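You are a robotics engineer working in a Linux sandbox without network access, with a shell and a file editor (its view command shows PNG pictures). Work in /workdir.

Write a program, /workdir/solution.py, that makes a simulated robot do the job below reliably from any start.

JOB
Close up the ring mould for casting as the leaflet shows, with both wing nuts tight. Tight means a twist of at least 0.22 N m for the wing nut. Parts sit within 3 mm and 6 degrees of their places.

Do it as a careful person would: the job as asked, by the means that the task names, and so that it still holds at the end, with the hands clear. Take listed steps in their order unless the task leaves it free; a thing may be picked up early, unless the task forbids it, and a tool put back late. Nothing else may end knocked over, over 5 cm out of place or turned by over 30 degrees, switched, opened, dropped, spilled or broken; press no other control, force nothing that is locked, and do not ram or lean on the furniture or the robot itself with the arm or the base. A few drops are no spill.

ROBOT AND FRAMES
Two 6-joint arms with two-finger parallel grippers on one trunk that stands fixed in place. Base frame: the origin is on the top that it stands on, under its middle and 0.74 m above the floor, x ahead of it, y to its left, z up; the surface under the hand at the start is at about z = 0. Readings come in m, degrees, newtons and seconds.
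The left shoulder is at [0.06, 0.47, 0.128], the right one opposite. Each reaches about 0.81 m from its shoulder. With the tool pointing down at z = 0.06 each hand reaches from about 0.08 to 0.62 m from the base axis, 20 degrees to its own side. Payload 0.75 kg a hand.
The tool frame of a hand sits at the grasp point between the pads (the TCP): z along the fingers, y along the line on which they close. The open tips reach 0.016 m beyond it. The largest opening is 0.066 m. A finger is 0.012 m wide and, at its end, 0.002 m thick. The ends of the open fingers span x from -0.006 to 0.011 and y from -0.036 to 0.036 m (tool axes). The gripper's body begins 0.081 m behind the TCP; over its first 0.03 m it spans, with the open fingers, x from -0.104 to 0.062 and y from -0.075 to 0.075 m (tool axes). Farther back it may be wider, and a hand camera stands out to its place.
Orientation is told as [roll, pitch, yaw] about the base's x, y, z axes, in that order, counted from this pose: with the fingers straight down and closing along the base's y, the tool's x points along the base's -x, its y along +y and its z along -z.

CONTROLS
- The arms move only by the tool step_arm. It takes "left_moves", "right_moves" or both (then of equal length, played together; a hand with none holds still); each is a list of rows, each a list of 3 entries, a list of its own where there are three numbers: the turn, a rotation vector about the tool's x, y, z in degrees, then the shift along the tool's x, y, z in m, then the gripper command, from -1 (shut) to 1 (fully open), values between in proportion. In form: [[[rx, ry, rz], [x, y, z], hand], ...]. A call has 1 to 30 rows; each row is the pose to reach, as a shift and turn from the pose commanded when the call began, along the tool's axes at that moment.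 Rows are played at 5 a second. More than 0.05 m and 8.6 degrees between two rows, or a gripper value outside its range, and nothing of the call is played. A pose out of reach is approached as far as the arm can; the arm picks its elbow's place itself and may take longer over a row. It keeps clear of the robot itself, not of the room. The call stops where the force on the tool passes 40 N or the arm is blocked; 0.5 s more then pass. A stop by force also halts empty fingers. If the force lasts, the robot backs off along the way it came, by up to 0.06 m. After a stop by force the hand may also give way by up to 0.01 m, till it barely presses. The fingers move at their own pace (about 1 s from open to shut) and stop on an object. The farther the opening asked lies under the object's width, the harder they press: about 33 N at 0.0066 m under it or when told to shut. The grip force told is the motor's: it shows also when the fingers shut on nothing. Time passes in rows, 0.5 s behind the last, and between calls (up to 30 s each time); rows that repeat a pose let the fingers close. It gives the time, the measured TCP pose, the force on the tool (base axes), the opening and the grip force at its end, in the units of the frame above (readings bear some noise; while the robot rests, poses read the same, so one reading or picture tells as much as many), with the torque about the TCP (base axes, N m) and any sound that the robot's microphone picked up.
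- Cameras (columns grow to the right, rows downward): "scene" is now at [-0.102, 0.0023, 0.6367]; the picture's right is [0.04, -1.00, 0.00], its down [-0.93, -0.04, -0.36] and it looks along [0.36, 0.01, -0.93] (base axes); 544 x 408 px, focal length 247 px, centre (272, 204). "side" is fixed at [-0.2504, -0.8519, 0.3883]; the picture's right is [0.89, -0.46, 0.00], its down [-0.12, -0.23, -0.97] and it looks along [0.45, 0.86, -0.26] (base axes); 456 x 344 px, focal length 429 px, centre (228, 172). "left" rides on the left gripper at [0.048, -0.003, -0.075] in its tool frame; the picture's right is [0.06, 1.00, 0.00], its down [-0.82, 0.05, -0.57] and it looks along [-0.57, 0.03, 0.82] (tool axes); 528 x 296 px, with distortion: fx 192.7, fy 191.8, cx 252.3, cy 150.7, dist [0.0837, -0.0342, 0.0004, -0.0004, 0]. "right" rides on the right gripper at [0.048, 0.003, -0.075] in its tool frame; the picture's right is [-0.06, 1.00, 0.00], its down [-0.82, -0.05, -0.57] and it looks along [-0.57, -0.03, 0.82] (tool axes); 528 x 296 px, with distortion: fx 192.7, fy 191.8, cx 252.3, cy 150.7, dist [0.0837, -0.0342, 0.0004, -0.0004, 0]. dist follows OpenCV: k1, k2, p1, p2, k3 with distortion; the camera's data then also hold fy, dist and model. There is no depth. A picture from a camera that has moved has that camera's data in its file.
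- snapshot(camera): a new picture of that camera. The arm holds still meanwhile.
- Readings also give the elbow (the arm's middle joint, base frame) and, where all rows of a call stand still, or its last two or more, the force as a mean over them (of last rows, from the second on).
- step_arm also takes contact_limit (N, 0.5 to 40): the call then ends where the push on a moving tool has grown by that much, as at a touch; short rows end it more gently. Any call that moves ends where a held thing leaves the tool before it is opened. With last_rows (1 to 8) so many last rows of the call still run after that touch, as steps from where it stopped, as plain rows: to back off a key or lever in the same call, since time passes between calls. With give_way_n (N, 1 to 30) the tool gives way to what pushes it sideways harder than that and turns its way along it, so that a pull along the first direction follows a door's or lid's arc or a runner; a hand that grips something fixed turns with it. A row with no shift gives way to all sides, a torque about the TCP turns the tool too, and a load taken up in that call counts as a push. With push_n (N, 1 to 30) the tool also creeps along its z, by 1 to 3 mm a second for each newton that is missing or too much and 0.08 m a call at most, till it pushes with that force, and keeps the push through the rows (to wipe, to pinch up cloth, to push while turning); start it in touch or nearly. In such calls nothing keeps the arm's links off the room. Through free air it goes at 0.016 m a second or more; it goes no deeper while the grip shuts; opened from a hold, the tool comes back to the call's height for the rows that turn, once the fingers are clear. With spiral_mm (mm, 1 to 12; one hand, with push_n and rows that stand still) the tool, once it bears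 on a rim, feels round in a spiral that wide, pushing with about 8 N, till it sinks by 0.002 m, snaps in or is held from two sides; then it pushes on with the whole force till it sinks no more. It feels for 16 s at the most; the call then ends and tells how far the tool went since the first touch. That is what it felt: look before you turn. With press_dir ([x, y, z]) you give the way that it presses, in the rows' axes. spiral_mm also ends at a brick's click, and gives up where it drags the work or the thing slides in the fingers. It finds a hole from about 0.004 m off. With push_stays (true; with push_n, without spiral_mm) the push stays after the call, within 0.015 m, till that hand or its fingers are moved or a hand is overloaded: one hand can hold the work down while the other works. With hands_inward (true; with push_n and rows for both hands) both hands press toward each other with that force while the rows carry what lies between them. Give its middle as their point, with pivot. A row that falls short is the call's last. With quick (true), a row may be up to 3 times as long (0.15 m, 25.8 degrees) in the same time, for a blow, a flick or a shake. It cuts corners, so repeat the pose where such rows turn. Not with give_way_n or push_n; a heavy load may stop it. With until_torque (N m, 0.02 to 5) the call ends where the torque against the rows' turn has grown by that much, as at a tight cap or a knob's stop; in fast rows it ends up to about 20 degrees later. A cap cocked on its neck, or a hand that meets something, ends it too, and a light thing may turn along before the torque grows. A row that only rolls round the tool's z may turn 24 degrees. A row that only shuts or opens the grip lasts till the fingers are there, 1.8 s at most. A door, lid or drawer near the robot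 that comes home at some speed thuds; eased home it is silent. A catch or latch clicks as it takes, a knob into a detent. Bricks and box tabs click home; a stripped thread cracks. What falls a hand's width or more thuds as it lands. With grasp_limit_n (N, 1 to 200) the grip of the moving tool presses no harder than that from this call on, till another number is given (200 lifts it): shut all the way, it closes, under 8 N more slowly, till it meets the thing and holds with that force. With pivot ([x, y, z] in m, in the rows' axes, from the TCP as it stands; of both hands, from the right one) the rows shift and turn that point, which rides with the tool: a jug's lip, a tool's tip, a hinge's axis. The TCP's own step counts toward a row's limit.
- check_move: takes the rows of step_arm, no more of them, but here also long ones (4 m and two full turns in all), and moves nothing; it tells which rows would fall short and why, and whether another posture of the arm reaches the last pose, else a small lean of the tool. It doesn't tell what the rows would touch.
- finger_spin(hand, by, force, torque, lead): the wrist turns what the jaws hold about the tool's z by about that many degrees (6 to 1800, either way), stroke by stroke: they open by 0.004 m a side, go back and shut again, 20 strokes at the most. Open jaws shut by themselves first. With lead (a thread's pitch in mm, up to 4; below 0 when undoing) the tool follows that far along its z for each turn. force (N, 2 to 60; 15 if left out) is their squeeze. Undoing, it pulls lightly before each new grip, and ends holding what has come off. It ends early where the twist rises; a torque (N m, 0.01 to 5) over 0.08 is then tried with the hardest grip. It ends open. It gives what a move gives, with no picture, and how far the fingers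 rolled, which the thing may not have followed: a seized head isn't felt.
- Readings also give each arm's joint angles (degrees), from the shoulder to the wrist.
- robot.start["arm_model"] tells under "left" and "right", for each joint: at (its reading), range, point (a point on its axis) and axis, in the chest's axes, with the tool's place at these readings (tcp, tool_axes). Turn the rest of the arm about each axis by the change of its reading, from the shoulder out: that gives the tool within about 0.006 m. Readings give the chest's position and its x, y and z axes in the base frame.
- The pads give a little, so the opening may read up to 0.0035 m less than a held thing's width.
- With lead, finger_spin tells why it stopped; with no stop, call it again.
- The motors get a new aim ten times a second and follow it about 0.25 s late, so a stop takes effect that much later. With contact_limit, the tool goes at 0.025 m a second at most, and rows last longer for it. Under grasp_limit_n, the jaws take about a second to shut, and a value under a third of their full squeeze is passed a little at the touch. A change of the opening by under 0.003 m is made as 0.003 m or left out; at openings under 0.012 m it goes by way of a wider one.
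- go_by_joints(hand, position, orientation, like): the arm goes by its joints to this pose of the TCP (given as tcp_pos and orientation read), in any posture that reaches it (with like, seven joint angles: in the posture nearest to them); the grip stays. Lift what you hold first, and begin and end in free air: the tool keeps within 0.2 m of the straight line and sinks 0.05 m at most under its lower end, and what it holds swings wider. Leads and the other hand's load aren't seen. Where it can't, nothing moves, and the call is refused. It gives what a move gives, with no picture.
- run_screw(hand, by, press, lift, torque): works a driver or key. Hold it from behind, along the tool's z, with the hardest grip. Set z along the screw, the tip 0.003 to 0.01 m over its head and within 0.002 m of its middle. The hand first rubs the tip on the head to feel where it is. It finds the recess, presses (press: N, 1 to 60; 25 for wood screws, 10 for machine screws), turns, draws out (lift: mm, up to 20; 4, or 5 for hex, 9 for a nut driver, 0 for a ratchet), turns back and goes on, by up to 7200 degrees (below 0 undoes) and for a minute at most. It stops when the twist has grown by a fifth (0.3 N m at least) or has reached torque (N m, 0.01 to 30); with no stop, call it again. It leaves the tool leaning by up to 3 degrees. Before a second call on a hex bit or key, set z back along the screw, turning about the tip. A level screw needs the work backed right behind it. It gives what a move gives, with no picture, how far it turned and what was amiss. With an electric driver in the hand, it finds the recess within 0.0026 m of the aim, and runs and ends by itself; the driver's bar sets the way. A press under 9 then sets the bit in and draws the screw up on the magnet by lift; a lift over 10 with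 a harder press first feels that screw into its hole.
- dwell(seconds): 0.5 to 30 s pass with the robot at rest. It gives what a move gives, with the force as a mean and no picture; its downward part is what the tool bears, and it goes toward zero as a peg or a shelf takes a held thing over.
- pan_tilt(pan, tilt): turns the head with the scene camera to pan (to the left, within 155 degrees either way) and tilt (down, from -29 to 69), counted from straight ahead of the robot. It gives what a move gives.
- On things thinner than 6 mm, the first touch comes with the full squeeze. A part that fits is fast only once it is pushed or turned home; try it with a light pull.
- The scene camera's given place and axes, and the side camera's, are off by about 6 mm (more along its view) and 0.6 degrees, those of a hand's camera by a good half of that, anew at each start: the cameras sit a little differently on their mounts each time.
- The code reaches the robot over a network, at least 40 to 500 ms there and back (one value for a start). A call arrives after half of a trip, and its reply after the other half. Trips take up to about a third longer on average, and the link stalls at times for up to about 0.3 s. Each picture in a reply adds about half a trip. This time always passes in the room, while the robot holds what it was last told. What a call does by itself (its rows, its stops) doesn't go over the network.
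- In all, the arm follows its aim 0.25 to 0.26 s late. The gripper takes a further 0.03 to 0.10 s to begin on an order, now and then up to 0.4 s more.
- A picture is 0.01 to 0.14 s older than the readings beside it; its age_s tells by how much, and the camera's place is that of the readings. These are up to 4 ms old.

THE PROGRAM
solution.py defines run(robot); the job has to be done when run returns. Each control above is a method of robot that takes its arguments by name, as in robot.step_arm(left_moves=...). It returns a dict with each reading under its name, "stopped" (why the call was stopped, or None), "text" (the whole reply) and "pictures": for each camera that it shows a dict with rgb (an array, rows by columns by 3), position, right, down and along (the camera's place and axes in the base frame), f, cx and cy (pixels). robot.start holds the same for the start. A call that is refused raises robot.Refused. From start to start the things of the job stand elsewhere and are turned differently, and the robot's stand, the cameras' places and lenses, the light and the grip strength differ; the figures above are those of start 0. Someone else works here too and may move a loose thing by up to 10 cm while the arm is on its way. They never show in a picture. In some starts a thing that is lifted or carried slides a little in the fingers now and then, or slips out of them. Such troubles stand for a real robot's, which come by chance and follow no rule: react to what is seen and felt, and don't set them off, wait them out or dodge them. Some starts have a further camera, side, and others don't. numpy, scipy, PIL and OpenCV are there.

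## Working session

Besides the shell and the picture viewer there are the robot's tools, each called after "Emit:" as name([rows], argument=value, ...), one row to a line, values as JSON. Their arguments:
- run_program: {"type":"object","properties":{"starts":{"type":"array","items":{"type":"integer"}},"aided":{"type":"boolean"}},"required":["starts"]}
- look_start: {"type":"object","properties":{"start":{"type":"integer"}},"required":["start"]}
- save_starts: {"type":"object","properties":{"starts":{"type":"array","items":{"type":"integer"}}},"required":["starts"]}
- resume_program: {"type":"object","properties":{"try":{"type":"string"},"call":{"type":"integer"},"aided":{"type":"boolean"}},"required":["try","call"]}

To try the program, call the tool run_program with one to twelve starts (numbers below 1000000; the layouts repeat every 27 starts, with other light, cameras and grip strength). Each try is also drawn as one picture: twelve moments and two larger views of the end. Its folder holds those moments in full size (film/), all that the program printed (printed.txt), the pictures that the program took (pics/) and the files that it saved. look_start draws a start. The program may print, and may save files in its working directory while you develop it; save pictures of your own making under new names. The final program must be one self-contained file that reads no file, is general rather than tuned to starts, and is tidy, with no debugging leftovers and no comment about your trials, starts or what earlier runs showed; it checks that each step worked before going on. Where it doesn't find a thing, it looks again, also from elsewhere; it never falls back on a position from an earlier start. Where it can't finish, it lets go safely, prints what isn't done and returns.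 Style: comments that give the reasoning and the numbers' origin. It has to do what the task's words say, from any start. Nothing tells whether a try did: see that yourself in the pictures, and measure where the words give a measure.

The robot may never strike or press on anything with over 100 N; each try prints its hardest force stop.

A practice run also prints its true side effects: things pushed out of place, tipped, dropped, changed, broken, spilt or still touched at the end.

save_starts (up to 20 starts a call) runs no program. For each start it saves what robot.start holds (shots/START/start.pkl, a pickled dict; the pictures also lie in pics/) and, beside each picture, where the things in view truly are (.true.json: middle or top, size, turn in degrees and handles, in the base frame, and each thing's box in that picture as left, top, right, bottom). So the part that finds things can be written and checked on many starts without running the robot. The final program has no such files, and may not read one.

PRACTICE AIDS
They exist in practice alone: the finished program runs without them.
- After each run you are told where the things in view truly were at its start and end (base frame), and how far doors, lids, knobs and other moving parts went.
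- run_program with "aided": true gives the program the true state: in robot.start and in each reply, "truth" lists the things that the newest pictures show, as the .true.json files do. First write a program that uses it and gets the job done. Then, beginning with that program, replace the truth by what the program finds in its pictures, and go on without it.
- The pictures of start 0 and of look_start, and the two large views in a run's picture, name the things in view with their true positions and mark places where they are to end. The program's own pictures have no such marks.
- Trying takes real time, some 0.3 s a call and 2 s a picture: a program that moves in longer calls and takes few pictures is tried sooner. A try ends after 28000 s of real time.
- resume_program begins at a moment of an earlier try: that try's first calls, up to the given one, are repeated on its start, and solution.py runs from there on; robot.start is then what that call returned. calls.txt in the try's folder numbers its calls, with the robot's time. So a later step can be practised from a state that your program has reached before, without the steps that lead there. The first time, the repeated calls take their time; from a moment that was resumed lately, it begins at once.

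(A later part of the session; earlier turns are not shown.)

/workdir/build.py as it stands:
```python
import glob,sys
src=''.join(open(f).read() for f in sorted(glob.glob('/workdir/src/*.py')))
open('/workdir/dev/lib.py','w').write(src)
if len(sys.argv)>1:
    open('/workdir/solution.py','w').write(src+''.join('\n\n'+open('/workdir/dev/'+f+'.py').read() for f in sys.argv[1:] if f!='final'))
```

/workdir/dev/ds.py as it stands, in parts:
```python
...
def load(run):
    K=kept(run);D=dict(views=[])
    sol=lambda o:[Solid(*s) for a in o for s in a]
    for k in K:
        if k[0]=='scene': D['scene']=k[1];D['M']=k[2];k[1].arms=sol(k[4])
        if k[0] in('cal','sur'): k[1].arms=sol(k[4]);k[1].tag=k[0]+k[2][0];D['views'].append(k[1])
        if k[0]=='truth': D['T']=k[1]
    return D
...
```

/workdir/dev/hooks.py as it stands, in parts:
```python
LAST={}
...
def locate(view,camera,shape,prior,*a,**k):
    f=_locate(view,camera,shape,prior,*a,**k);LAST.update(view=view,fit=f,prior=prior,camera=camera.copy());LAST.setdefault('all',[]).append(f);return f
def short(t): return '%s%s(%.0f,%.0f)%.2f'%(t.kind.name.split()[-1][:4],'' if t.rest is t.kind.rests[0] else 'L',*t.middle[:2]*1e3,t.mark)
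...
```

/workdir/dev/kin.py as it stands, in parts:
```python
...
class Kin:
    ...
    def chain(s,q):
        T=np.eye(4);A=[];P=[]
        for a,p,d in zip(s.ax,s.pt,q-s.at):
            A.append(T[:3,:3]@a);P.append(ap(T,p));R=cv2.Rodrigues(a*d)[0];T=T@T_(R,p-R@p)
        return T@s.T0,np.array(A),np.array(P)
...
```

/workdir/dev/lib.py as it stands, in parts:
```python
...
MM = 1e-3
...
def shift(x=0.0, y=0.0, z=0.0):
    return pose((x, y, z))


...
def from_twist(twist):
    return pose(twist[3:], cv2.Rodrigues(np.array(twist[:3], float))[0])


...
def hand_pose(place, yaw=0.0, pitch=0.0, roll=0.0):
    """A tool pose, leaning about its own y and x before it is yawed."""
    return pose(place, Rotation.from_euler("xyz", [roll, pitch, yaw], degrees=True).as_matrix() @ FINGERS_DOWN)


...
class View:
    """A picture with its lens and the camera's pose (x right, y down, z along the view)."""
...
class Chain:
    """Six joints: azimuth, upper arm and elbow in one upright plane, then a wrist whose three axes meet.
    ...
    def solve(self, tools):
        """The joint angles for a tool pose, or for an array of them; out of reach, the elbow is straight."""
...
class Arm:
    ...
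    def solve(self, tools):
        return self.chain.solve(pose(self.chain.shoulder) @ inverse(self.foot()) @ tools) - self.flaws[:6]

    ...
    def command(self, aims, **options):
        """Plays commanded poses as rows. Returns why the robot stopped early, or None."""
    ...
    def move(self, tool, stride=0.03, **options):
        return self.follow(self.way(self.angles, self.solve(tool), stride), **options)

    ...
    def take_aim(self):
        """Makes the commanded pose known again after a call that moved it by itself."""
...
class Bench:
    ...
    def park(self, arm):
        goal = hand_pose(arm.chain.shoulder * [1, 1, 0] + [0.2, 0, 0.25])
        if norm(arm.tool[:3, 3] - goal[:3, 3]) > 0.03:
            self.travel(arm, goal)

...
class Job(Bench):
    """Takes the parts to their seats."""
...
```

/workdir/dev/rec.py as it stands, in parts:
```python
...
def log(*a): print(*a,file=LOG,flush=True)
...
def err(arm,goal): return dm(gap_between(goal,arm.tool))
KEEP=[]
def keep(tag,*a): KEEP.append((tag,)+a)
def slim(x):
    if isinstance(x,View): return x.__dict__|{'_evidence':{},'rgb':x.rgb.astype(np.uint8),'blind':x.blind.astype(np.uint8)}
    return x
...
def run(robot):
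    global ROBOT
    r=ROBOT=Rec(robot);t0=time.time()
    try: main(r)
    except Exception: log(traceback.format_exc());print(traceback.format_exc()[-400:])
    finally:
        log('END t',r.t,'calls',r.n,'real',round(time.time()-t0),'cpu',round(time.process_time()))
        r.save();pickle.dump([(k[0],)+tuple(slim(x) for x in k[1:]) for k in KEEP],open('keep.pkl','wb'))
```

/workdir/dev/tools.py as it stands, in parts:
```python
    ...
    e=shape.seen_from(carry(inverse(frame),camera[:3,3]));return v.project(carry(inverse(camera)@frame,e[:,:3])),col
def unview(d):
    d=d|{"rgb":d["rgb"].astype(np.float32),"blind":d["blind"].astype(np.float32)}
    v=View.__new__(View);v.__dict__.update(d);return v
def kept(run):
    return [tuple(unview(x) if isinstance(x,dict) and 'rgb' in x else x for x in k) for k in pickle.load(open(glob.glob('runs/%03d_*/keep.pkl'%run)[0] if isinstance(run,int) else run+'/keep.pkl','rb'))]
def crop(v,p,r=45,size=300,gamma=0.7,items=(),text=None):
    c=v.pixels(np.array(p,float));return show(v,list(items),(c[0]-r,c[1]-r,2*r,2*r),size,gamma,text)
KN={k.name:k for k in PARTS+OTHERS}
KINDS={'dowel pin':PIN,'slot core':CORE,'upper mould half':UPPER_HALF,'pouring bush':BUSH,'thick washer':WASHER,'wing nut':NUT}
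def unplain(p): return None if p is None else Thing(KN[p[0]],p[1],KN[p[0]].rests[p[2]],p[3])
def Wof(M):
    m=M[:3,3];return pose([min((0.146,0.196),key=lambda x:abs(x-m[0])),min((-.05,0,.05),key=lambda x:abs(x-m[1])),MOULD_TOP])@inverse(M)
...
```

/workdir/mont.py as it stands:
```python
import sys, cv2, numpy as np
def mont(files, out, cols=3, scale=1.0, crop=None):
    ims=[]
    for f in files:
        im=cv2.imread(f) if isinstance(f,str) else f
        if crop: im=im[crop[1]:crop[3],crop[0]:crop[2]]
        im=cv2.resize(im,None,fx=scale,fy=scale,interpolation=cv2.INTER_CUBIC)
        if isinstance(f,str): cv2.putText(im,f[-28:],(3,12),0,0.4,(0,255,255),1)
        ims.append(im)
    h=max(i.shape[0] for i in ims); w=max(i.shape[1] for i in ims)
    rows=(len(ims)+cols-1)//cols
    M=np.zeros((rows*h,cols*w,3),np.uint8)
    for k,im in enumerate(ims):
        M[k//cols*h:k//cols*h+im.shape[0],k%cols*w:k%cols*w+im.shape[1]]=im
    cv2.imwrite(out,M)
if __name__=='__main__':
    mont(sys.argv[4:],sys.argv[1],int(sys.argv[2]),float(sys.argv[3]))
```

```bash
cd /workdir && dmesg 2>/dev/null | grep -i -c "out of memory"; for s in 1 2 3 5 6 8 10 11; do echo == $s; grep "HITCH\|BLOCKED\|STOPPED\|SOUND\|lined 1[5-9]" -B1 runs/016_start$s/log.txt | sed 's/  */ /g' | cut -c1-170 | grep -v "^--"; done; echo; grep -h "^  hold" runs/016_*/log.txt | sed 's/.*\] 0\.0[0-9]* T//' | awk '{print}' | tr -d '[]' | awk '{m=sqrt($1*$1+$2*$2+$3*$3); if (m>2.6||$5>1) print}'
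```

```text
0
== 1
== 2
 lined 11 [-0.04 -0.16 2.46]
 BLOCKED [-0.09 -0.84 4.71] [-1.2 3.8 1.5]
 hold [0. 0. 0. 0. 0. 0.] ['[-0.35 0.12 0.12] 0.71 0.08', '[20.76 1.13 4. ] 0.60 0.14'] 0.0086 T[0.2 1. 0.8] tilt 0 yaw -101.0
 lined 16 [ 0.42 -0.41 14.92]
== 3
== 5
 hold [0. 0. 0. 0. 0. 0.] ['[-0.09 -0.3 0.3 ] 0.71 0.04', '[74.96 22.4 2.84] 0.62 0.13'] 0.0086 T[ 0.7 -0.2 0.3] tilt 0 yaw 17.0
 lined 16 [-0.27 -0.98 15.84]
== 6
 lined 3 [0.23 0.26 2.67]
 BLOCKED [-0.27 -0.51 9.87] [ 0.9 -4.9 0.7]
 lined 3 [-0.38 -0.01 2.37]
 BLOCKED [-0.1 -0.04 5.04] [ 1.1 -7.2 1.2]
== 8
 again [ 0.1 -0.06 1.46 0.18 -0.47 0.54] sh 0.84 mk 0.36 from plan [ 0.1 -0.06 0.81 -2.6 -1.75 0.54] T[ 0.7 -0. -0. ] tilt 0 yaw 113.0
HITCH in pick : the fingers missed the slot core t 329.1 call 165
 lined 7 [-0.21 0.02 1.96]
 BLOCKED [ 0.55 -1.38 4.91] [ 0.4 -0.3 0.4]
 lined 7 [0.08 0.21 3.19]
 BLOCKED [0.01 0.1 7.46] [-0.7 0.6 7.9]
== 10
 hold [ 0.38 1.58 -0.92 -0.07 0.06 0.03] ['[ 1.58 -0.07 0.03] 0.66 0.28', '[ 1.58 -0.21 0.25] 0.83 0.26'] 0.0154 T[-0.4 0.2 -0.1] tilt 0 yaw -91.0
 lined 15 [ 0.02 -0.01 1.51]
== 11
 hold [-0.14 0.29 -0.03 -0.9 0.06 0.58] ['[ 0.29 -0.9 0.58] 0.91 0.28', '[26.6 5.66 -5.14] 0.68 0.29'] 0.0154 T[0.6 0.9 1.2] tilt 0 yaw -90.0
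 lined 15 [-0.05 0.23 2.02]
 lined 11 [-0.38 0.12 2.22]
 BLOCKED [-0.52 -1.09 2.8 ] [-1.1 -0.3 12.7]
 lined 3 [ 0.46 -0.22 3.24]
 BLOCKED [-0.63 -1.08 2.59] [ 1.5 -0.2 10.8]
 hold [ 0.29 -0.46 -0. 0.14 -0.19 -0.04] ['[-0.46 0.14 -0.04] 0.90 0.27', '[-0.47 0.15 -0.07] 0.89 0.25'] 0.0308 T[ 1.8 -0.7 0.2] tilt 1 yaw 180.0
 lined 15 [0.05 0.58 4.04]
 hold [-0.05 -0.48 -0.02 -0.29 0.07 1.32] ['[-0.48 -0.29 1.32] 0.75 0.38', '[-3.99 -1.2 2.68] 0.89 0.38'] 0.0222 T[ 0.1 -0.1 1.2] tilt 1 yaw 92.0
 lined 16 [ 0.52 0.46 14.71]

-0.5  2.5 -0.9 tilt 1 yaw -126.0
1.4 1.5 2.9 tilt 2 yaw -125.0
 0.1 -0.5  2.6 tilt 0 yaw -79.0
 1.3  0.5 -3.1 tilt 2 yaw -90.0
 0.7  0.7 -2.5 tilt 0 yaw -90.0
-0.   2.   1.9 tilt 2 yaw 89.0
 0.9 -0.4  0.9 tilt 5 yaw 90.0
-0.5 -2.3  1.3 tilt 0 yaw -71.0
```

```bash
cd /workdir && grep -B6 -A22 "HITCH" runs/016_start8/log.txt | sed 's/  */ /g' | cut -c1-330; echo; tail -n 14 runs/016_start6/log.txt | sed 's/  */ /g' | cut -c1-200; grep -c surveyed runs/016_*/log.txt
```

```text
 sight left [ 0.01 -0.07 -0.05 -0.14 0.06 0.23] sh 0.96 mk 0.23
 seat [ 0.08 -0.52 0.37 0.32 -0.31 -1.46] sh 0.98 mk 0.48 T[ 0. -0. 0.5] tilt 0 yaw -90.0 t 301.4
CHECKPOINT 154 t 301.4 
PLAN slot core left -5.5 cost 0.0 open 30 core(289,423)0.98 -> [167.92 -35.63 12.02] 0.1s
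 take_in left [0.29 0.42 0.08] 8/8 0.3s []
 again [ 0.1 -0.06 1.46 0.18 -0.47 0.54] sh 0.84 mk 0.36 from plan [ 0.1 -0.06 0.81 -2.6 -1.75 0.54] T[ 0.7 -0. -0. ] tilt 0 yaw 113.0
HITCH in pick : the fingers missed the slot core t 329.1 call 165
 take_in left [0.24 0.42 0.17] 8/8 0.3s []
surveyed ['half(215,-307)0.99', 'wash(84,35)1.09', 'wash(320,-47)1.02', 'bush(254,134)1.02', 'core(81,-65)0.99', 'nut(69,-136)0.91', 'core(228,397)0.84', 'nut(-11,-217)0.73']
CHECKPOINT 168 t 337.2 
PLAN slot core left -5.6 cost 0.0 open 30 core(228,397)0.84 -> [167.92 -35.63 12.02] 0.3s
 take_in left [0.23 0.4 0.08] 8/8 0.3s []
 again [-0.03 -0.12 0.29 -0.04 0.41 -0.33] sh 0.88 mk 0.47 from plan [-0.03 -0.12 -0.34 0.38 0.23 -0.33] T[0.8 1. 0.9] tilt 0 yaw 113.0
 picked 0.0154 26.6 hold [ 0.13 -0.01 -0. -0.23 -0.04 -0.23]
 sight left [ 0.08 -0.03 0.01 0.25 0.22 -0.16] sh 0.99 mk 0.23
 hold [-0.03 -0.56 -0.53 -1.08 0.12 0.11] ['[-0.56 -1.08 0.11] 0.83 0.35', '[-0.84 -1.32 0.3 ] 0.84 0.35'] 0.0154 T[-0.6 2. 1. ] tilt 0 yaw 90.0
 lined 7 [-0.21 0.02 1.96]
 BLOCKED [ 0.55 -1.38 4.91] [ 0.4 -0.3 0.4]
 sight left [ 0.04 -0.08 -0.06 -0.13 -0.01 0.01] sh 1.00 mk 0.22
 hold [-0.08 -0.45 -0.09 -0.27 0.06 0.16] ['[-0.45 -0.27 0.16] 0.80 0.35', '[-0.28 -0.32 0.3 ] 0.86 0.34'] 0.0154 T[0.2 1.8 1.3] tilt 1 yaw 89.0
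 lined 7 [0.08 0.21 3.19]
 BLOCKED [0.01 0.1 7.46] [-0.7 0.6 7.9]
 sight left [ 0.06 -0.05 -0.05 -0.05 -0.09 0.06] sh 1.00 mk 0.23
 hold [-0.33 0.3 -0.11 0.09 0.16 0.11] ['[0.3 0.09 0.11] 0.77 0.35', '[0.35 0.09 0.14] 0.77 0.35'] 0.0154 T[-0. 2. 1.9] tilt 2 yaw 89.0
 lined 7 [0.17 0.18 2.87]
 lowered [ 0.49 -1.65 -0.92] [ 1.1 1.5 -3.7]
 sight left [ 0.03 -0.06 -0.03 0.13 -0.04 0.03] sh 0.99 mk 0.22
 seat [ 0.17 -0.53 0.4 0.28 -0.7 -1.44] sh 0.95 mk 0.46 T[0. 0. 0.5] tilt 0 yaw 90.0 t 463.4
CHECKPOINT 221 t 463.4 

 seat [-0.45 -0.17 0.02 0.48 0.09 -0.56] sh 0.82 mk 0.13 T[ 0. 0. -0.] tilt 0 yaw -40.0 t 195.7
CHECKPOINT 80 t 195.7 
PLAN dowel pin left -8.8 cost 0.0 open 24 pin(147,102)0.76 -> [158.07 -78.83 12.01] 2.5s
 take_in left [0.15 0.1 0.08] 11/11 0.2s []
 again [0. 0.01 0. 0.62 0.26 0.01] sh 1.00 mk 0.53 from plan [0. 0.01 0. 0.62 0.26 0.01] T[-0.1 -0.2 0. ] tilt 0 yaw 159.0
 picked 0.0085 33.5 hold [ 0.14 -0.26 -0.7 -1.56 -0.04 -0.52]
 sight left [ 0.22 0.03 0.02 -0.1 0.24 -0.17] sh 0.97 mk 0.20
 hold [0. 0. 0. 0. 0. 0.] ['[0.27 0.14 0.08] 1.00 0.06', '[-39.09 -7.02 5.5 ] 0.80 0.22'] 0.0085 T[ 0.4 0.3 -0.4] tilt 0 yaw -7.0
 lined 3 [0.23 0.26 2.67]
 BLOCKED [-0.27 -0.51 9.87] [ 0.9 -4.9 0.7]
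 sight left [ 0.15 0.05 0.03 -0.11 -0.04 -0.26] sh 0.98 mk 0.22
 hold [0. 0. 0. 0. 0. 0.] ['[0.39 0.19 0.11] 1.00 0.06', '[-44.08 -8.28 3.2 ] 0.80 0.28'] 0.0085 T[0.3 0.1 0.5] tilt 0 yaw -7.0
 lined 3 [-0.38 -0.01 2.37]
 BLOCKED [-0.1 -0.04 5.04] [ 1.1 -7.2 1.2]
runs/016_start0/log.txt:3
runs/016_start1/log.txt:2
runs/016_start10/log.txt:2
runs/016_start11/log.txt:1
runs/016_start2/log.txt:1
runs/016_start3/log.txt:1
runs/016_start5/log.txt:1
runs/016_start6/log.txt:1
runs/016_start8/log.txt:2
runs/016_start9/log.txt:1
```

```bash
cd /workdir && cat > dev/t33.py <<'E'
from tools import *
s,L=pickle.load(open(sys.argv[1]+'/log.pkl','rb'))
a,b=float(sys.argv[2]),float(sys.argv[3]);side=sys.argv[4]
for i,(n,k,r) in enumerate(L):
    if isinstance(r,dict) and a<=r.get('t',-1)<=b:
        rows=k.get(side+'_moves')
        print(i+1,r['t'],n[:4],rows and len(rows),rows and np.array(rows[-1][1])*1e3,np.array(r[side+'_tcp_pos'])*1e3,np.array(r[side+'_joint angles'])[[0,1,3,4,5,6]],np.array(r[side+'_contact_force']),[x for x in r if not x.startswith(('left','right','chest','head','t','stopped'))])
E
cd dev; python3 t33.py runs/016_start0 533 575 left | sed 's/  */ /g'; python3 t33.py runs/016_start0 440 500 right | sed 's/  */ /g'
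```

```text
261 535.5 step 9 [-130.44 -101.3 -17.52] [151.3 49.3 108.4] [ 78.9 17.3 89.9 -2.6 73.5 109.1] [ 0.2 -0.9 0.4] []
263 537.8 step 3 [-1.79 0.08 -5.17] [150.2 51.2 103.4] [ 78.9 16.9 91.6 -2.4 71.7 109.1] [ 1.5 -6.5 -0.8] []
264 539.0 step 2 [-0.94 -0.21 11.9 ] [151.4 51.3 101. ] [ 78.7 16.8 92. -2.3 70.9 108.9] [ 0.3 -1.2 1.6] []
265 540.1 step 2 [ 1.28 -4.87 -1.59] [151.8 50.2 100.5] [ 78.7 16.9 92. -2.4 70.6 108.9] [-0.8 4.1 -1.3] []
266 541.8 step 4 [ -1.16 0.36 -22.92] [151.9 52. 112.5] [ 78.7 16.3 90.6 -2.5 73.3 108.9] [ 0. 0. -4.8] []
267 543.2 step 3 [-0.53 4.29 21.28] [151.7 51.5 106.6] [ 78.7 16.7 91.2 -2.5 72.3 108.9] [0.6 0.2 1.1] []
268 544.6 step 3 [-0.09 -0.53 4.61] [151.7 51.1 103.6] [ 78.7 16.9 91.5 -2.5 71.6 108.9] [ 0.7 -0.6 1.3] []
269 546.0 step 3 [-0.02 -0.25 3.99] [152.1 50. 99.6] [ 78.7 17.3 91.6 -2.5 71. 108.9] [ 0.1 -1.4 1. ] []
270 547.6 step 4 [ 0.41 -4.19 -28.77] [153.2 50.6 112.2] [ 78.5 16.3 90.7 -2.4 72.6 108.7] [-0.2 0.5 -5.4] []
271 549.0 step 3 [ 2.29 6.15 22.03] [152.9 51.2 105.8] [ 78.5 16.6 91.4 -2.2 71.7 108.6] [ 0.3 -0.7 1.1] []
272 550.4 step 3 [ 0.39 -0.11 4.08] [151.2 51.3 101.1] [ 78.9 16.9 91.9 -2.6 71.1 109.1] [ 1. -1.8 0.9] []
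273 551.6 step 2 [-3.43 -1.44 2.99] [152.8 51.8 98. ] [ 78.6 17. 92.5 -2.5 70.3 108.8] [ 0.1 -0.5 1.8] []
274 553.5 step 5 [ 2.68 -3.3 -29.02] [152.3 49.2 112. ] [ 78.6 16.7 90.1 -2.1 73. 108.7] [-0.1 -0.1 -4.6] []
275 554.9 step 3 [-0.7 4.23 20.51] [151.8 50.4 106.7] [ 78.7 16.8 91. -2.4 72.1 109. ] [ 0. -0.4 1.5] []
276 556.5 step 3 [-2.14 -0.45 5.83] [152.4 51.4 100.6] [ 78.6 17. 91.9 -2.4 71.1 108.9] [ 0.5 -1.5 1.2] []
277 557.7 step 2 [2.44 0.42 2.5 ] [152.1 51.5 96.9] [ 78.6 17.2 92.4 -2.3 70.3 108.6] [ 0.1 -1.6 0.8] []
278 559.5 step 5 [ -1. -3.2 -28.91] [152.4 50. 111.8] [ 78.6 16.6 90.2 -2.3 73.2 108.7] [ 0.5 0.3 -4.8] []
279 562.2 step 9 [ 0.36 3.73 30.53] [152.5 48.4 97. ] [ 78.6 17.7 91.5 -2.2 70.7 108.7] [-0.1 -1.1 2.2] []
280 563.8 step 4 [-0. -0.92 -9.77] [152.4 49.3 95.8] [ 78.6 17.6 92. -2.3 70.2 108.8] [ 1.5 -8.2 -2.7] []
281 565.4 step 4 [-0.34 1.14 13.69] [152.6 48.5 96. ] [ 78.6 17.5 92.1 -2.3 69.9 108.8] [-0.9 -0.7 10.3] []
282 567.4 step 6 [ -0.72 -2.35 -34.37] [152.5 51.2 112.5] [ 78.6 16. 91. -2.3 72.4 108.8] [ 0.1 -1. -4.7] []
284 569.8 step 3 [ 0.98 3.16 20.96] [152.8 49.3 106.7] [ 78.6 16.8 90.9 -2.3 71.9 108.8] [ 0.8 -1.5 1.1] []
285 571.2 step 3 [-0.46 0.66 4.28] [152.3 50.5 101.2] [ 78.6 16.9 91.9 -2.3 70.8 108.8] [ 0.2 -0.8 1.7] []
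286 572.4 step 2 [0.68 0.33 3.22] [152.1 50.7 98.1] [ 78.6 17.2 92.1 -2.3 70.6 108.8] [0.1 0.2 1.2] []
287 574.1 step 3 [-1.14 -0.57 -0.04] [153. 50.6 97.7] [ 78.6 17.3 92.1 -2.5 70.5 108.8] [ 0.1 -1.7 -0.3] []
228 441.1 step 3 [-2.73 -0.99 -2.57] [147.3 49.8 64.3] [ 79.9 38.5 63.3 1.4 78.3 -10.5] [-0.6 -4.1 -3.7] []
229 443.9 step 10 [ -0.69 1.71 -51.12] [146.9 49.7 99.3] [ 79.9 37.4 58.6 1.5 84.3 -10.6] [ 0.4 -1.9 -8.7] []
231 446.4 step 4 [ 4.37 -0.54 29.35] [147.5 49.1 89.5] [ 79.9 37.4 60.5 1.4 82.2 -10.5] [ 0.3 2.6 -3.2] []
232 447.8 step 3 [-3.92 0.28 0.91] [147. 49.9 85.1] [ 79.9 37.8 60.5 1.6 81.9 -10.6] [-0.6 -5.7 -5. ] []
233 449.3 step 2 [ 4.18 -0.25 8.21] [148.1 49.7 79.9] [ 79.9 38.3 60.7 1.3 81.5 -10.6] [ 0.5 1.2 -1.9] []
234 450.7 step 3 [ -1.54 1.33 -17.58] [148.3 49.6 78.5] [ 79.9 38.3 61. 1.3 81.2 -10.6] [ 1.5 12.9 -4.7] []
235 452.1 step 3 [ 1.39 -0.14 15.12] [147.3 50. 78.7] [ 79.9 38.3 61. 1.5 81.1 -10.6] [ 1.1 3.3 -4. ] []
236 455.0 step 4 [ 0.82 -1.35 7.98] [147.8 49. 74.3] [ 79.9 38.3 61.8 1.4 80.4 -10.6] [ 0.3 1.8 -3.6] []
237 457.6 step 3 [-0.07 0.81 3.72] [147.3 49.2 72.1] [ 79.9 38.4 62. 1.4 80.1 -10.6] [-0.3 -2.1 -4.1] []
238 463.5 step 3 [ 0.22 -0.99 2.5 ] [147.5 49.1 67.4] [ 79.9 38.6 62.5 1.3 79.3 -10.5] [ 0.2 2.6 -2.7] []
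239 466.2 step 2 [-3.77 -0.04 -1.72] [146.8 49.1 65.4] [ 79.9 38.8 62.6 1.5 79.2 -10.5] [-1.5 -9.4 -5.6] []
240 468.2 step 3 [ 3.59 -0.48 4.49] [147.2 49.3 63.4] [ 79.9 38.8 63. 1.4 78.7 -10.5] [ 0.1 3.5 -3.1] []
241 499.4 step 3 [0.05 0.51 4.22] [146.9 49. 59.1] [ 80. 39. 63.5 1.3 78. -10.5] [ 0.6 4.4 -2.9] []
```

```bash
cd /workdir && cat > dev/jl.py <<'E'
from tools import *
def joint_log(run):
    s,L=pickle.load(open(run+'/log.pkl','rb'));out={}
    for side in('left','right'):
        ch=Chain(s['arm_model'][side],s['chest position']);aim=None;rec=[]
        def q(r):
            ro,p,y=r[side+'_orientation'];return ch.solve(hand_pose(r[side+'_tcp_pos'],y,p,ro))
        last=q(s)
        for i,(n,k,r) in enumerate(L):
            if not isinstance(r,dict) or 't' not in r or side+'_tcp_pos' not in r: continue
            now=q(r)
            if n=='go_by_joints' and k['hand']==side:
                ro,p,y=k['orientation'];aim=hand_pose(k['position'],y,p,ro)
            if n=='step_arm' and side+'_moves' in k and aim is not None:
                A=[aim]+[aim@from_twist(np.r_[np.radians(w[0]),w[1]]) for w in k[side+'_moves']];aim=A[-1]
                rec.append(dict(i=i+1,t=r['t'],cmd=np.degrees(ch.solve(np.array(A))),q0=np.degrees(last),q1=np.degrees(now),force=r[side+'_contact_force'],w=r[side+'_grip_width'],tcp=r[side+'_tcp_pos']))
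            last=now
        out[side]=rec
    return out
if __name__=='__main__':
    R=joint_log(sys.argv[1])[sys.argv[4]]
    for r in R:
        if float(sys.argv[2])<=r['t']<=float(sys.argv[3]):
            print(r['i'],len(r['cmd'])-1,' | '.join('%5.2f %5.2f %5.2f'%(r['cmd'][-1,j]-r['cmd'][0,j],r['q1'][j]-r['q0'][j],r['q1'][j]-r['cmd'][-1,j]) for j in range(5)))
E
cd dev; echo "per joint: dcmd dq (q-cmd)"; python3 jl.py runs/016_start0 533 580 left;echo; python3 jl.py runs/016_start9 140 210 left
```

```text
per joint: dcmd dq (q-cmd)
261 9 19.39 19.40  0.20 | 18.03 17.52  0.84 | -29.64 -30.72 -0.03 | -0.14 -0.07  0.06 | 13.07 13.30 -0.25
263 3  0.31  0.02 -0.08 | -1.61 -0.41  2.04 |  1.35  1.61  0.23 | -0.23 -0.24  0.05 | -1.66 -1.71 -0.29
264 2  0.14  0.16 -0.07 |  1.39 -0.03  0.62 |  0.29  0.53  0.47 |  0.11  0.01 -0.05 | -0.61 -0.83 -0.51
265 2  0.05 -0.01 -0.12 |  0.28  0.12  0.45 | -0.75 -0.08  1.14 | -0.04  0.07  0.06 | -0.38 -0.23 -0.37
266 4  0.00  0.04 -0.08 | -2.02 -0.68  1.80 | -1.53 -1.39  1.28 | -0.01 -0.00  0.07 |  2.61  2.61 -0.37
267 3  0.03 -0.04 -0.14 |  1.73  0.42  0.49 |  1.67  0.56  0.17 | -0.03  0.01  0.12 | -1.46 -0.98  0.11
268 3  0.09 -0.02 -0.26 |  0.28  0.19  0.40 |  0.50  0.32 -0.01 | -0.06  0.04  0.22 | -0.91 -0.60  0.42
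269 3  0.07  0.05 -0.28 |  0.24  0.37  0.53 |  0.43  0.24 -0.20 | -0.08 -0.06  0.24 | -0.75 -0.74  0.43
270 4 -0.05  0.16 -0.07 | -2.14 -1.00  1.67 | -2.52 -1.02  1.29 |  0.04 -0.03  0.18 |  2.65  1.71 -0.51
271 3 -0.42  0.05  0.40 |  1.71  0.35  0.31 |  1.88  0.76  0.17 | -0.01 -0.15  0.04 | -1.55 -0.95  0.09
272 3 -0.16 -0.34  0.22 |  0.33  0.33  0.30 |  0.34  0.46  0.30 |  0.31  0.28  0.00 | -0.60 -0.58  0.10
273 2  0.69  0.24 -0.23 |  0.22  0.02  0.10 |  0.22  0.59  0.67 | -0.41 -0.02  0.39 | -0.48 -0.85 -0.26
274 5 -0.34  0.04  0.15 | -2.07 -0.27  1.91 | -2.66 -2.42  0.91 | -0.04 -0.44 -0.01 |  2.89  2.88 -0.27
275 3 -0.16 -0.18  0.13 |  1.58  0.07  0.40 |  1.75  0.96  0.12 |  0.41  0.34 -0.07 | -1.56 -1.02  0.26
276 3  0.46  0.12 -0.21 |  0.39  0.27  0.28 |  0.55  0.82  0.39 | -0.30 -0.02  0.21 | -0.83 -1.00  0.09
277 2 -0.29 -0.01  0.07 |  0.18  0.12  0.21 |  0.25  0.57  0.71 | -0.05 -0.06  0.20 | -0.49 -0.82 -0.25
278 5  0.04  0.03  0.06 | -2.31 -0.49  2.04 | -2.30 -2.27  0.75 |  0.15 -0.10 -0.05 |  2.74  2.95 -0.04
279 9 -0.04  0.00  0.10 |  2.46  1.08  0.67 |  2.43  1.34 -0.34 |  0.04 -0.03 -0.12 | -3.05 -2.55  0.46
280 4 -0.04 -0.06  0.08 | -1.47 -0.18  1.95 |  0.26  0.53 -0.08 |  0.08  0.17 -0.02 | -0.42 -0.50  0.39
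281 4  0.15  0.01 -0.06 |  1.65 -0.06  0.24 |  0.26  0.06 -0.28 | -0.17  0.00  0.15 | -0.42 -0.31  0.50
282 6 -0.01  0.06  0.01 | -2.79 -1.46  1.56 | -2.69 -1.12  1.29 |  0.02 -0.04  0.09 |  3.66  2.58 -0.58
284 3 -0.24 -0.03  0.22 |  2.00  0.82  0.38 |  1.20 -0.07  0.03 |  0.22  0.04 -0.08 | -1.27 -0.53  0.17
285 3  0.08  0.01  0.16 |  0.13  0.08  0.32 |  0.66  0.99  0.36 | -0.04 -0.08 -0.12 | -0.77 -1.10 -0.16
286 2 -0.12 -0.02  0.26 |  0.26  0.35  0.41 |  0.26  0.10  0.20 |  0.10  0.00 -0.22 | -0.40 -0.14  0.10
287 3  0.15 -0.00  0.10 | -0.21 -0.00  0.61 |  0.30  0.09 -0.01 |  0.04  0.27  0.02 | -0.48 -0.21  0.37
288 4  0.01  0.02  0.11 |  0.45  0.47  0.63 |  0.26  0.28  0.01 | -0.33 -0.09  0.25 | -0.42 -0.46  0.33
289 3 -0.08  0.01  0.20 | -1.23 -0.11  1.76 |  0.26  0.59  0.34 |  0.03 -0.09  0.13 | -0.42 -0.83 -0.08
290 3 -0.03 -0.01  0.22 |  1.59  0.38  0.55 |  0.24  0.07  0.16 |  0.18  0.01 -0.04 | -0.42 -0.14  0.20
291 3  0.03 -0.03  0.16 | -0.83 -0.03  1.35 |  0.26  0.09 -0.01 | -0.01  0.07  0.04 | -0.42 -0.25  0.38

53 5  0.00  0.01  0.01 | -2.28 -0.87  1.76 | -1.99 -1.53  0.56 |  0.32  0.01 -0.25 |  2.78  2.81  0.08
54 3  0.01  0.02  0.02 |  1.71  0.11  0.16 |  1.42  0.93  0.06 |  0.05  0.26 -0.04 | -1.56 -1.36  0.28
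55 3 -0.01  0.00  0.04 |  0.47  0.48  0.18 |  0.31  0.33  0.08 | -0.34 -0.07  0.23 | -0.77 -0.87  0.19
56 2  0.01 -0.02  0.01 |  0.31  0.35  0.21 |  0.23  0.28  0.14 | -0.04  0.03  0.30 | -0.51 -0.63  0.07
57 3  0.03  0.03  0.01 |  0.24  0.25  0.22 |  0.14  0.07  0.07 | -0.03 -0.10  0.23 | -0.38 -0.33  0.11
58 3 -0.02  0.11  0.13 |  0.24  0.18  0.16 |  0.22  0.31  0.16 |  0.14 -0.01  0.08 | -0.44 -0.40  0.15
59 3 -0.07  0.03  0.23 |  0.25  0.22  0.13 |  0.17  0.09  0.08 |  0.03 -0.01  0.04 | -0.44 -0.24  0.34
60 3 -0.00  0.02  0.25 |  0.25  0.20  0.09 |  0.21  0.16  0.04 |  0.03  0.02  0.03 | -0.44 -0.37  0.41
61 3  0.00  0.06  0.31 |  0.25  0.30  0.13 |  0.18  0.27  0.12 | -0.03 -0.09 -0.03 | -0.43 -0.60  0.25
62 3 -0.00 -0.03  0.27 |  0.25  0.19  0.07 |  0.17  0.14  0.09 |  0.13  0.02 -0.14 | -0.43 -0.33  0.35
63 2 -0.00 -0.05  0.23 |  0.05  0.02  0.04 |  0.01 -0.02  0.06 |  0.02  0.11 -0.06 | -0.09  0.04  0.48
64 2  0.20 -0.02  0.01 | -0.89  0.01  0.94 | -0.33 -0.01  0.38 | -0.13 -0.00  0.07 |  0.44  0.01  0.05
65 3  0.00 -0.00  0.01 |  0.00 -0.02  0.92 |  0.00  0.10  0.48 |  0.00 -0.08 -0.00 |  0.00 -0.20 -0.15
66 8 -0.08 -0.06  0.03 | -4.84 -4.28  1.48 | -4.00 -3.51  0.98 | -0.14 -0.02  0.11 |  7.81  7.66 -0.30
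68 17  2.80  2.72 -0.04 | -11.28 -11.57  1.20 | 16.99 16.31  0.30 |  0.17  0.03 -0.02 | -4.87 -4.80 -0.23
69 16  2.07  2.27  0.15 | -9.67 -9.96  0.91 | 11.85 11.53 -0.02 | -0.01  0.08  0.07 | -1.80 -1.44  0.14
71 4 -0.04  0.12  0.30 |  2.91  1.96 -0.04 |  1.85  2.05  0.19 | -0.03 -0.16 -0.06 | -3.50 -3.53  0.11
72 4  0.01 -0.05  0.25 |  1.85  2.04  0.15 |  1.24  1.01 -0.04 |  0.19  0.15 -0.09 | -3.22 -3.03  0.29
73 4 -0.03 -0.14  0.14 |  1.35  1.22  0.02 |  0.94  0.98 -0.00 | -0.07  0.05  0.02 | -2.42 -2.40  0.31
74 3  0.10  0.06  0.10 |  0.93  0.84 -0.07 |  0.51  0.58  0.07 | -0.04 -0.06 -0.01 | -1.46 -1.34  0.42
75 3  0.00 -0.01  0.09 |  0.00  0.03 -0.04 |  0.00  0.19  0.25 |  0.00 -0.09 -0.09 |  0.00 -0.34  0.08
77 7 -0.15 -0.20  0.04 | -6.55 -5.88  0.64 | -4.27 -3.45  1.08 | -0.25 -0.21 -0.05 |  9.45  9.19 -0.17
78 16 -10.98 -10.82  0.21 | 22.61 22.28  0.31 | -31.97 -32.16  0.88 |  0.22  0.15 -0.11 | 10.11 10.07 -0.21
79 16 -9.50 -9.68  0.03 | 23.92 24.13  0.52 | -32.29 -33.14  0.03 |  0.04  0.18  0.03 |  8.81  9.22  0.20
81 2  0.04  0.07  0.06 |  0.06  0.19  0.65 |  0.62  0.39 -0.21 | -0.08 -0.09  0.02 | -0.80 -0.59  0.40
82 3 -0.03 -0.01  0.08 |  0.11  0.00  0.54 |  0.52  0.91  0.18 |  0.17  0.03 -0.11 | -0.72 -1.03  0.09
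83 2  0.04  0.00  0.05 |  0.32  0.22  0.44 | -0.12 -0.04  0.26 |  0.04  0.20  0.05 | -0.35 -0.23  0.21
84 3 -0.01 -0.01  0.04 |  0.16  0.08  0.36 |  0.51  0.23 -0.02 | -0.35  0.01  0.41 | -0.38 -0.33  0.26
85 3  0.01 -0.01  0.02 |  0.16  0.17  0.37 |  0.23  0.32  0.08 | -0.00  0.01  0.42 | -0.38 -0.49  0.15
86 3  0.01 -0.01  0.00 |  0.15  0.09  0.30 |  0.21  0.24  0.10 | -0.00  0.00  0.42 | -0.38 -0.23  0.30
87 3  0.01  0.05  0.04 |  0.16  0.12  0.27 |  0.21  0.31  0.20 |  0.00 -0.09  0.33 | -0.38 -0.54  0.13
88 3 -0.03 -0.02  0.05 |  0.16  0.33  0.44 |  0.06  0.18  0.31 |  0.03  0.01  0.32 | -0.37 -0.42  0.08
89 3  0.02  0.01  0.05 |  0.16  0.02  0.30 |  0.29  0.30  0.32 | -0.01  0.01  0.34 | -0.37 -0.43  0.02
90 2  0.02 -0.01  0.02 |  0.04  0.07  0.33 | -0.81 -0.19  0.94 | -0.03 -0.01  0.35 |  0.36  0.22 -0.11
91 2 -0.11  0.01  0.14 | -0.81  0.06  1.21 |  0.44 -0.13  0.37 |  0.26 -0.11 -0.01 | -0.10  0.27  0.26
92 3  0.00 -0.00  0.14 |  0.00 -0.06  1.15 |  0.00  0.10  0.47 |  0.00  0.02  0.00 |  0.00 -0.44 -0.18
```

```bash
cd /workdir && python3 - <<'E'
s=open('dev/rec.py').read()
s=s.replace("def keep(tag,*a): KEEP.append((tag,)+a)","def keep(tag,*a): pickle.dump((tag,)+tuple(slim(x) for x in a),KEEP);KEEP.flush()")
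s=s.replace("KEEP=[]","import gzip\nKEEP=open('keep.pkl','wb')")
s=s.replace(";pickle.dump([(k[0],)+tuple(slim(x) for x in k[1:]) for k in KEEP],open('keep.pkl','wb'))","")
s=s.replace("'blind':x.blind.astype(np.uint8)}","'blind':np.packbits(x.blind>0.5)}")
s=s.replace("log('END t',r.t,'calls',r.n,'real',round(time.time()-t0),'cpu',round(time.process_time()))","import resource;log('END t',r.t,'calls',r.n,'real',round(time.time()-t0),'cpu',round(time.process_time()),'MB',resource.getrusage(resource.RUSAGE_SELF).ru_maxrss//1024)")
open('dev/rec.py','w').write(s)
s=open('dev/tools.py').read()
a=s.index("def unview(d):");b=s.index("def crop(")
s=s[:a]+'''def unview(d):
    b=d['blind'];b=b if b.ndim==2 else np.unpackbits(b)[:d['height']*d['width']].reshape(d['height'],d['width'])
    v=View.__new__(View);v.__dict__.update(d|{'rgb':d['rgb'].astype(np.float32),'blind':b.astype(np.float32),'_evidence':{}});return v
def kept(run,tags=None):
    f=open(glob.glob('runs/%03d_*/keep.pkl'%run)[0] if isinstance(run,int) else run+'/keep.pkl','rb')
    while True:
        try: o=pickle.load(f)
        except Exception: return
        for k in (o if isinstance(o,list) else [o]):
            if tags is None or k[0] in tags: yield tuple(unview(x) if isinstance(x,dict) and 'rgb' in x else x for x in k)
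'''+s[b:]
open('dev/tools.py','w').write(s)
s=open('dev/hooks.py').read()
s=s.replace("LAST.setdefault('all',[]).append(f)","LAST['all']=LAST.get('all',[])[-3:]+[f]")
open('dev/hooks.py','w').write(s)
E
cat > dev/e7.py <<'E'
def main(robot):
    job=Job(robot);R,a=job.arms
    for b in job.arms: b.take_aim()
    job.park(R)
    def show(tag): log(tag,a.reply['t'],err(a,a.aim),np.degrees(a.angles-a.chain.solve(a.aim)))
    for yaw in(0,-90):
      for step,rows,rest,n in((2.5,1,0,10),(2.5,1,2,8),(2.5,4,1,8),(1,1,0,10),(10,10,1,3)):
        a.move(hand_pose([0.15,0.05,0.17],yaw));a.move(hand_pose([0.15,0.05,0.15],yaw),0.004);log('--',yaw,step,rows,rest);show('s')
        for i in range(n):
            A=[shift(z=-step*MM*k/rows)@a.aim for k in range(1,rows+1)];a.command(A+A[-1:]*rest);show('d')
        for i in range(3): a.command([a.aim]);show('0')
E
python3 build.py rec e7
```

```text
(no output)
```

Emit:
run_program(starts=[0])

```text
start 0: the program ran to its end; ended at 166 s after 131 calls; force stops 0; side effects: none; picture: runs/017_start0/film.png
truly, at the start (base frame, m): dowel pin middle [-0.013, 0.266, 0.016], turned 22.0 degrees; slot core middle [0.145, 0.204, 0.015], turned -128.0 degrees; slot core middle [0.304, 0.269, 0.015], turned 22.0 degrees; slot core middle [-0.036, 0.091, 0.015], turned -155.0 degrees; slot core middle [0.259, 0.079, 0.015], turned -152.0 degrees; upper mould half middle [0.268, -0.31, 0.017], turned -97.0 degrees; pouring bush middle [0.015, 0.159, 0.02], turned 144.0 degrees; thick washer middle [0.272, 0.017, 0.003], turned -21.0 degrees; thick washer middle [0.234, 0.14, 0.003], turned -63.0 degrees; wing nut middle [0.01, -0.197, 0.011], turned -24.0 degrees; wing nut middle [0.044, -0.07, 0.011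], turned 178.0 degrees; mould leaflet middle [0.461, 0.044, 0.133], turned -87.0 degrees; aluminium ingot middle [0.446, 0.47, 0.016], turned -2.0 degrees; aluminium ingot middle [0.451, 0.395, 0.016], turned 3.0 degrees; dowel holder middle [0.206, 0.32, 0.008], turned -90.0 degrees
truly, at the end (base frame, m): dowel pin middle [0.086, 0.254, 0.016], turned -64.0 degrees; dowel pin middle [-0.013, 0.266, 0.016], turned 22.0 degrees; slot core middle [0.145, 0.204, 0.015], turned -128.0 degrees; slot core middle [0.304, 0.269, 0.015], turned 22.0 degrees; slot core middle [-0.036, 0.091, 0.015], turned -155.0 degrees; slot core middle [0.259, 0.079, 0.015], turned -152.0 degrees; upper mould half middle [0.268, -0.31, 0.017], turned -97.0 degrees; pouring bush middle [0.015, 0.159, 0.02], turned 144.0 degrees; thick washer middle [0.272, 0.017, 0.003], turned -21.0 degrees; thick washer middle [0.234, 0.14, 0.003], turned -63.0 degrees; wing nut middle [0.01, -0.197, 0.011], turned -24.0 degrees; wing nut middle [0.044, -0.07, 0.011], turned 178.0 degrees; raw d-ring middle [0.253, -0.625, 0.027], turned -90.0 degrees; raw rectangle ring middle [0.21, -0.625, 0.025], turned -90.0 degrees; raw slider middle [0.167, -0.625, 0.026], turned -90.0 degrees; dowel holder middle [0.206, 0.32, 0.008], turned -90.0 degrees
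```

```bash
cd /workdir && cat runs/017_start0/log.txt | sed 's/  */ /g' | head -75
```

```text
-- 0 2.5 1 0
s 12.7 [ 0.73 0.3 0.02 0.24 0.75 -1.79] [ 0.12 0.45 -0.31 -0.14 0.63 0.12]
d 13.5 [ 0.63 0.2 0.02 0.54 0.95 -3.59] [ 0.13 0.41 0.1 -0.06 0.15 0.12]
d 14.3 [ 0.63 0.1 -0.08 0.84 1.05 -2.69] [ 0.12 0.36 -0. 0.04 0.28 0.2 ]
d 15.1 [ 0.53 0.1 -0.08 0.64 1.25 -2.49] [0.11 0.24 0.13 0.01 0.17 0.19]
d 15.9 [ 0.53 0.1 -0.08 0.74 0.75 -2.19] [ 0.11 0.33 -0.06 0.01 0.27 0.19]
d 16.8 [ 0.53 0.1 -0.08 0.94 0.75 -2.49] [ 0.14 0.35 -0.04 0.01 0.22 0.21]
d 17.6 [ 0.63 0.1 -0.08 0.74 0.75 -2.49] [ 0.1 0.41 -0.12 0.04 0.34 0.17]
d 18.4 [ 0.53 0.1 -0.08 0.74 0.95 -2.49] [0.12 0.32 0.02 0.01 0.2 0.19]
d 19.2 [ 0.63 0.1 -0.08 1.04 0.25 -2.09] [ 0.13 0.5 -0.34 0.04 0.47 0.2 ]
d 20.0 [ 0.53 0.1 -0.08 1.04 0.15 -1.79] [ 0.13 0.45 -0.31 0.01 0.4 0.21]
d 20.9 [ 0.53 0.1 -0.08 1.04 0.05 -2.09] [ 0.13 0.48 -0.3 0.01 0.36 0.21]
0 21.7 [ 0.63 0.1 -0.08 1.04 0.15 -2.29] [ 0.12 0.53 -0.34 0.04 0.44 0.19]
0 22.5 [ 0.63 0.1 -0.08 1.04 0.25 -2.49] [ 0.13 0.53 -0.29 0.04 0.4 0.2 ]
0 23.3 [ 0.63 0.2 -0.08 0.64 0.45 -2.69] [ 0.12 0.5 -0.21 -0.06 0.37 0.22]
-- 0 2.5 1 2
s 26.9 [ 0.2 -0.07 -0.23 -0.67 0.47 -2.58] [-0.12 0.09 0.37 0.11 -0.28 0.08]
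d 28.2 [ 0.2 -0.07 -0.23 -0.77 0.47 -2.28] [-0.14 0.08 0.32 0.11 -0.23 0.07]
d 29.4 [ 0.3 -0.07 -0.23 -0.97 0.97 -2.78] [-0.16 0.07 0.44 0.13 -0.24 0.04]
d 30.6 [ 0.3 -0.07 -0.23 -1.07 0.97 -2.08] [-0.17 0.04 0.35 0.13 -0.11 0.03]
d 31.8 [ 0.4 -0.07 -0.23 -1.17 1.47 -3.38] [-0.18 0.07 0.56 0.15 -0.26 0.01]
d 33.0 [ 0.4 -0.07 -0.23 -0.97 0.67 -2.68] [-0.18 0.2 0.24 0.15 -0.06 0.02]
d 34.3 [ 0.3 -0.07 -0.23 -0.77 0.07 -1.78] [-0.16 0.21 0.04 0.13 0.03 0.04]
d 35.5 [ 0.2 -0.07 -0.23 -0.67 -0.03 -1.58] [-0.14 0.16 0.07 0.11 -0.06 0.06]
d 36.7 [ 0.3 -0.07 -0.23 -0.87 0.87 -2.18] [-0.15 0.09 0.3 0.13 -0.11 0.05]
0 37.5 [ 0.3 -0.07 -0.23 -0.87 0.97 -2.38] [-0.15 0.08 0.35 0.13 -0.16 0.05]
0 38.3 [ 0.4 -0.07 -0.23 -0.87 1.07 -2.68] [-0.15 0.14 0.33 0.16 -0.09 0.04]
0 39.1 [ 0.4 -0.07 -0.23 -1.17 1.17 -2.68] [-0.19 0.11 0.37 0.16 -0.1 0. ]
-- 0 2.5 4 1
s 42.6 [ 0.79 0.19 -0.1 -1.08 0.93 -3.43] [-0.11 0.45 0.02 -0.02 0.35 -0. ]
d 44.2 [ 0.69 0.19 -0.1 -0.98 0.43 -2.53] [-0.1 0.45 -0.16 -0.04 0.43 0.01]
d 45.8 [ 0.69 0.19 -0.1 -0.98 0.03 -2.03] [-0.11 0.51 -0.35 -0.04 0.56 0. ]
d 47.4 [ 0.69 0.19 -0.2 -0.68 0.23 -2.33] [-0.06 0.5 -0.27 -0.04 0.49 0.15]
d 49.1 [ 0.69 0.19 -0.2 -0.68 -0.37 -2.93] [-0.08 0.63 -0.36 -0.04 0.44 0.13]
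d 50.7 [ 0.69 0.19 -0.2 -0.68 -0.07 -3.43] [-0.07 0.6 -0.21 -0.04 0.33 0.14]
d 52.3 [ 0.79 0.19 -0.2 -0.88 0.63 -3.33] [-0.09 0.53 -0.12 -0.02 0.41 0.12]
d 53.9 [ 0.69 0.19 -0.2 -0.68 0.73 -2.43] [-0.05 0.42 -0.14 -0.04 0.44 0.16]
d 55.5 [ 0.59 0.19 -0.2 -0.58 0.23 -1.53] [-0.04 0.41 -0.3 -0.06 0.51 0.17]
0 56.3 [ 0.69 0.19 -0.2 -0.58 0.33 -1.83] [-0.05 0.47 -0.33 -0.04 0.58 0.16]
0 57.2 [ 0.69 0.19 -0.2 -0.58 0.43 -2.03] [-0.04 0.46 -0.28 -0.04 0.54 0.17]
0 58.0 [ 0.69 0.19 -0.1 -0.58 0.63 -2.23] [-0.04 0.43 -0.2 -0.04 0.48 0.07]
-- 0 1 1 0
s 61.4 [ 1.14 0.02 -0.32 1.07 0.16 -9.37] [ 0.04 1.07 0.26 0.22 -0.21 0.33]
d 62.2 [ 1.14 0.02 -0.32 1.07 0.06 -8.47] [ 0.04 1.06 0.1 0.22 -0.04 0.33]
d 63.1 [ 1.14 0.02 -0.32 0.87 -0.14 -8.07] [ 0.01 1.08 -0. 0.22 0.04 0.29]
d 63.9 [ 1.14 0.02 -0.32 0.87 -0.04 -7.17] [ 0.01 1.03 -0.11 0.22 0.2 0.3 ]
d 64.7 [ 1.04 0.02 -0.32 0.87 -0.04 -6.47] [ 0.02 0.94 -0.12 0.19 0.2 0.31]
d 65.5 [ 0.94 0.02 -0.32 0.87 -0.04 -5.87] [ 0.03 0.86 -0.11 0.17 0.18 0.32]
d 66.3 [ 0.94 0.02 -0.32 0.77 -0.04 -5.27] [ 0.02 0.84 -0.2 0.17 0.28 0.31]
d 67.2 [ 0.84 0.02 -0.32 0.67 -0.34 -5.37] [ 0.01 0.83 -0.17 0.15 0.16 0.3 ]
d 68.0 [ 0.74 0.02 -0.32 0.97 -0.54 -5.37] [ 0.05 0.82 -0.15 0.13 0.06 0.35]
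d 68.8 [ 0.64 0.02 -0.32 0.97 -0.64 -4.87] [ 0.06 0.75 -0.15 0.11 0.03 0.36]
d 69.6 [ 0.74 0.02 -0.32 0.67 0.16 -5.27] [0.03 0.67 0.04 0.13 0.01 0.33]
0 70.4 [ 0.74 0.02 -0.32 0.67 0.16 -5.47] [ 0.03 0.68 0.07 0.13 -0.02 0.33]
0 71.2 [ 0.74 0.02 -0.32 0.67 0.26 -5.57] [ 0.04 0.67 0.11 0.13 -0.05 0.33]
0 72.1 [ 0.84 0.02 -0.32 0.67 0.26 -5.67] [0.03 0.74 0.03 0.15 0.06 0.32]
-- 0 10 10 1
s 75.5 [ 0.5 0.2 0.33 0.06 0.43 -2.22] [ 0.06 0.35 -0.07 -0.09 0.25 -0.25]
d 78.3 [ 0.5 0.2 0.33 0.06 0.63 -1.92] [ 0.07 0.31 -0.08 -0.09 0.29 -0.24]
d 81.2 [ 0.4 0.2 0.33 0.16 -0.07 -1.42] [ 0.07 0.36 -0.25 -0.12 0.32 -0.23]
d 84.0 [ 0.5 0.2 0.33 0.16 0.03 -2.72] [ 0.06 0.48 -0.17 -0.1 0.22 -0.24]
0 84.8 [ 0.5 0.2 0.33 0.06 0.13 -2.92] [ 0.05 0.46 -0.11 -0.1 0.17 -0.25]
0 85.6 [ 0.6 0.2 0.33 0.06 0.23 -3.12] [ 0.05 0.52 -0.15 -0.07 0.26 -0.26]
0 86.4 [ 0.6 0.2 0.33 -0.04 0.33 -3.32] [ 0.04 0.51 -0.1 -0.07 0.21 -0.27]
-- -90 2.5 1 0
s 92.5 [ 0.36 0.19 0.22 0.39 -0.45 -3.25] [ 0.09 0.47 -0.05 -0.11 -0.03 -0.12]
d 93.3 [ 0.46 0.29 0.22 0.39 0.35 -3.45] [ 0.15 0.41 0.07 -0.19 0.03 -0.04]
d 94.1 [ 0.36 0.19 0.22 0.29 0.05 -2.95] [ 0.09 0.37 0.03 -0.11 -0.01 -0.11]
d 94.9 [ 0.26 0.19 0.22 0.29 0.05 -1.75] [ 0.1 0.26 -0.04 -0.13 0.07 -0.1 ]
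d 95.8 [ 0.46 0.29 0.22 0.19 0.65 -2.45] [ 0.13 0.32 0.01 -0.19 0.18 -0.06]
d 96.6 [ 0.36 0.29 0.22 0.19 0.75 -2.15] [ 0.14 0.23 0.09 -0.21 0.1 -0.04]
d 97.4 [ 0.36 0.29 0.22 0.49 0.65 -2.05] [ 0.18 0.25 0.03 -0.21 0.13 -0. ]
d 98.2 [ 0.26 0.29 0.22 0.39 0.55 -1.55] [ 0.17 0.19 0.03 -0.23 0.1 0. ]
d 99.0 [ 0.26 0.19 0.22 0.29 0.55 -2.45] [ 0.11 0.21 0.17 -0.13 -0.09 -0.08]
d 99.8 [ 0.26 0.29 0.22 0.39 0.45 -2.25] [ 0.17 0.24 0.09 -0.23 -0.01 0. ]
```

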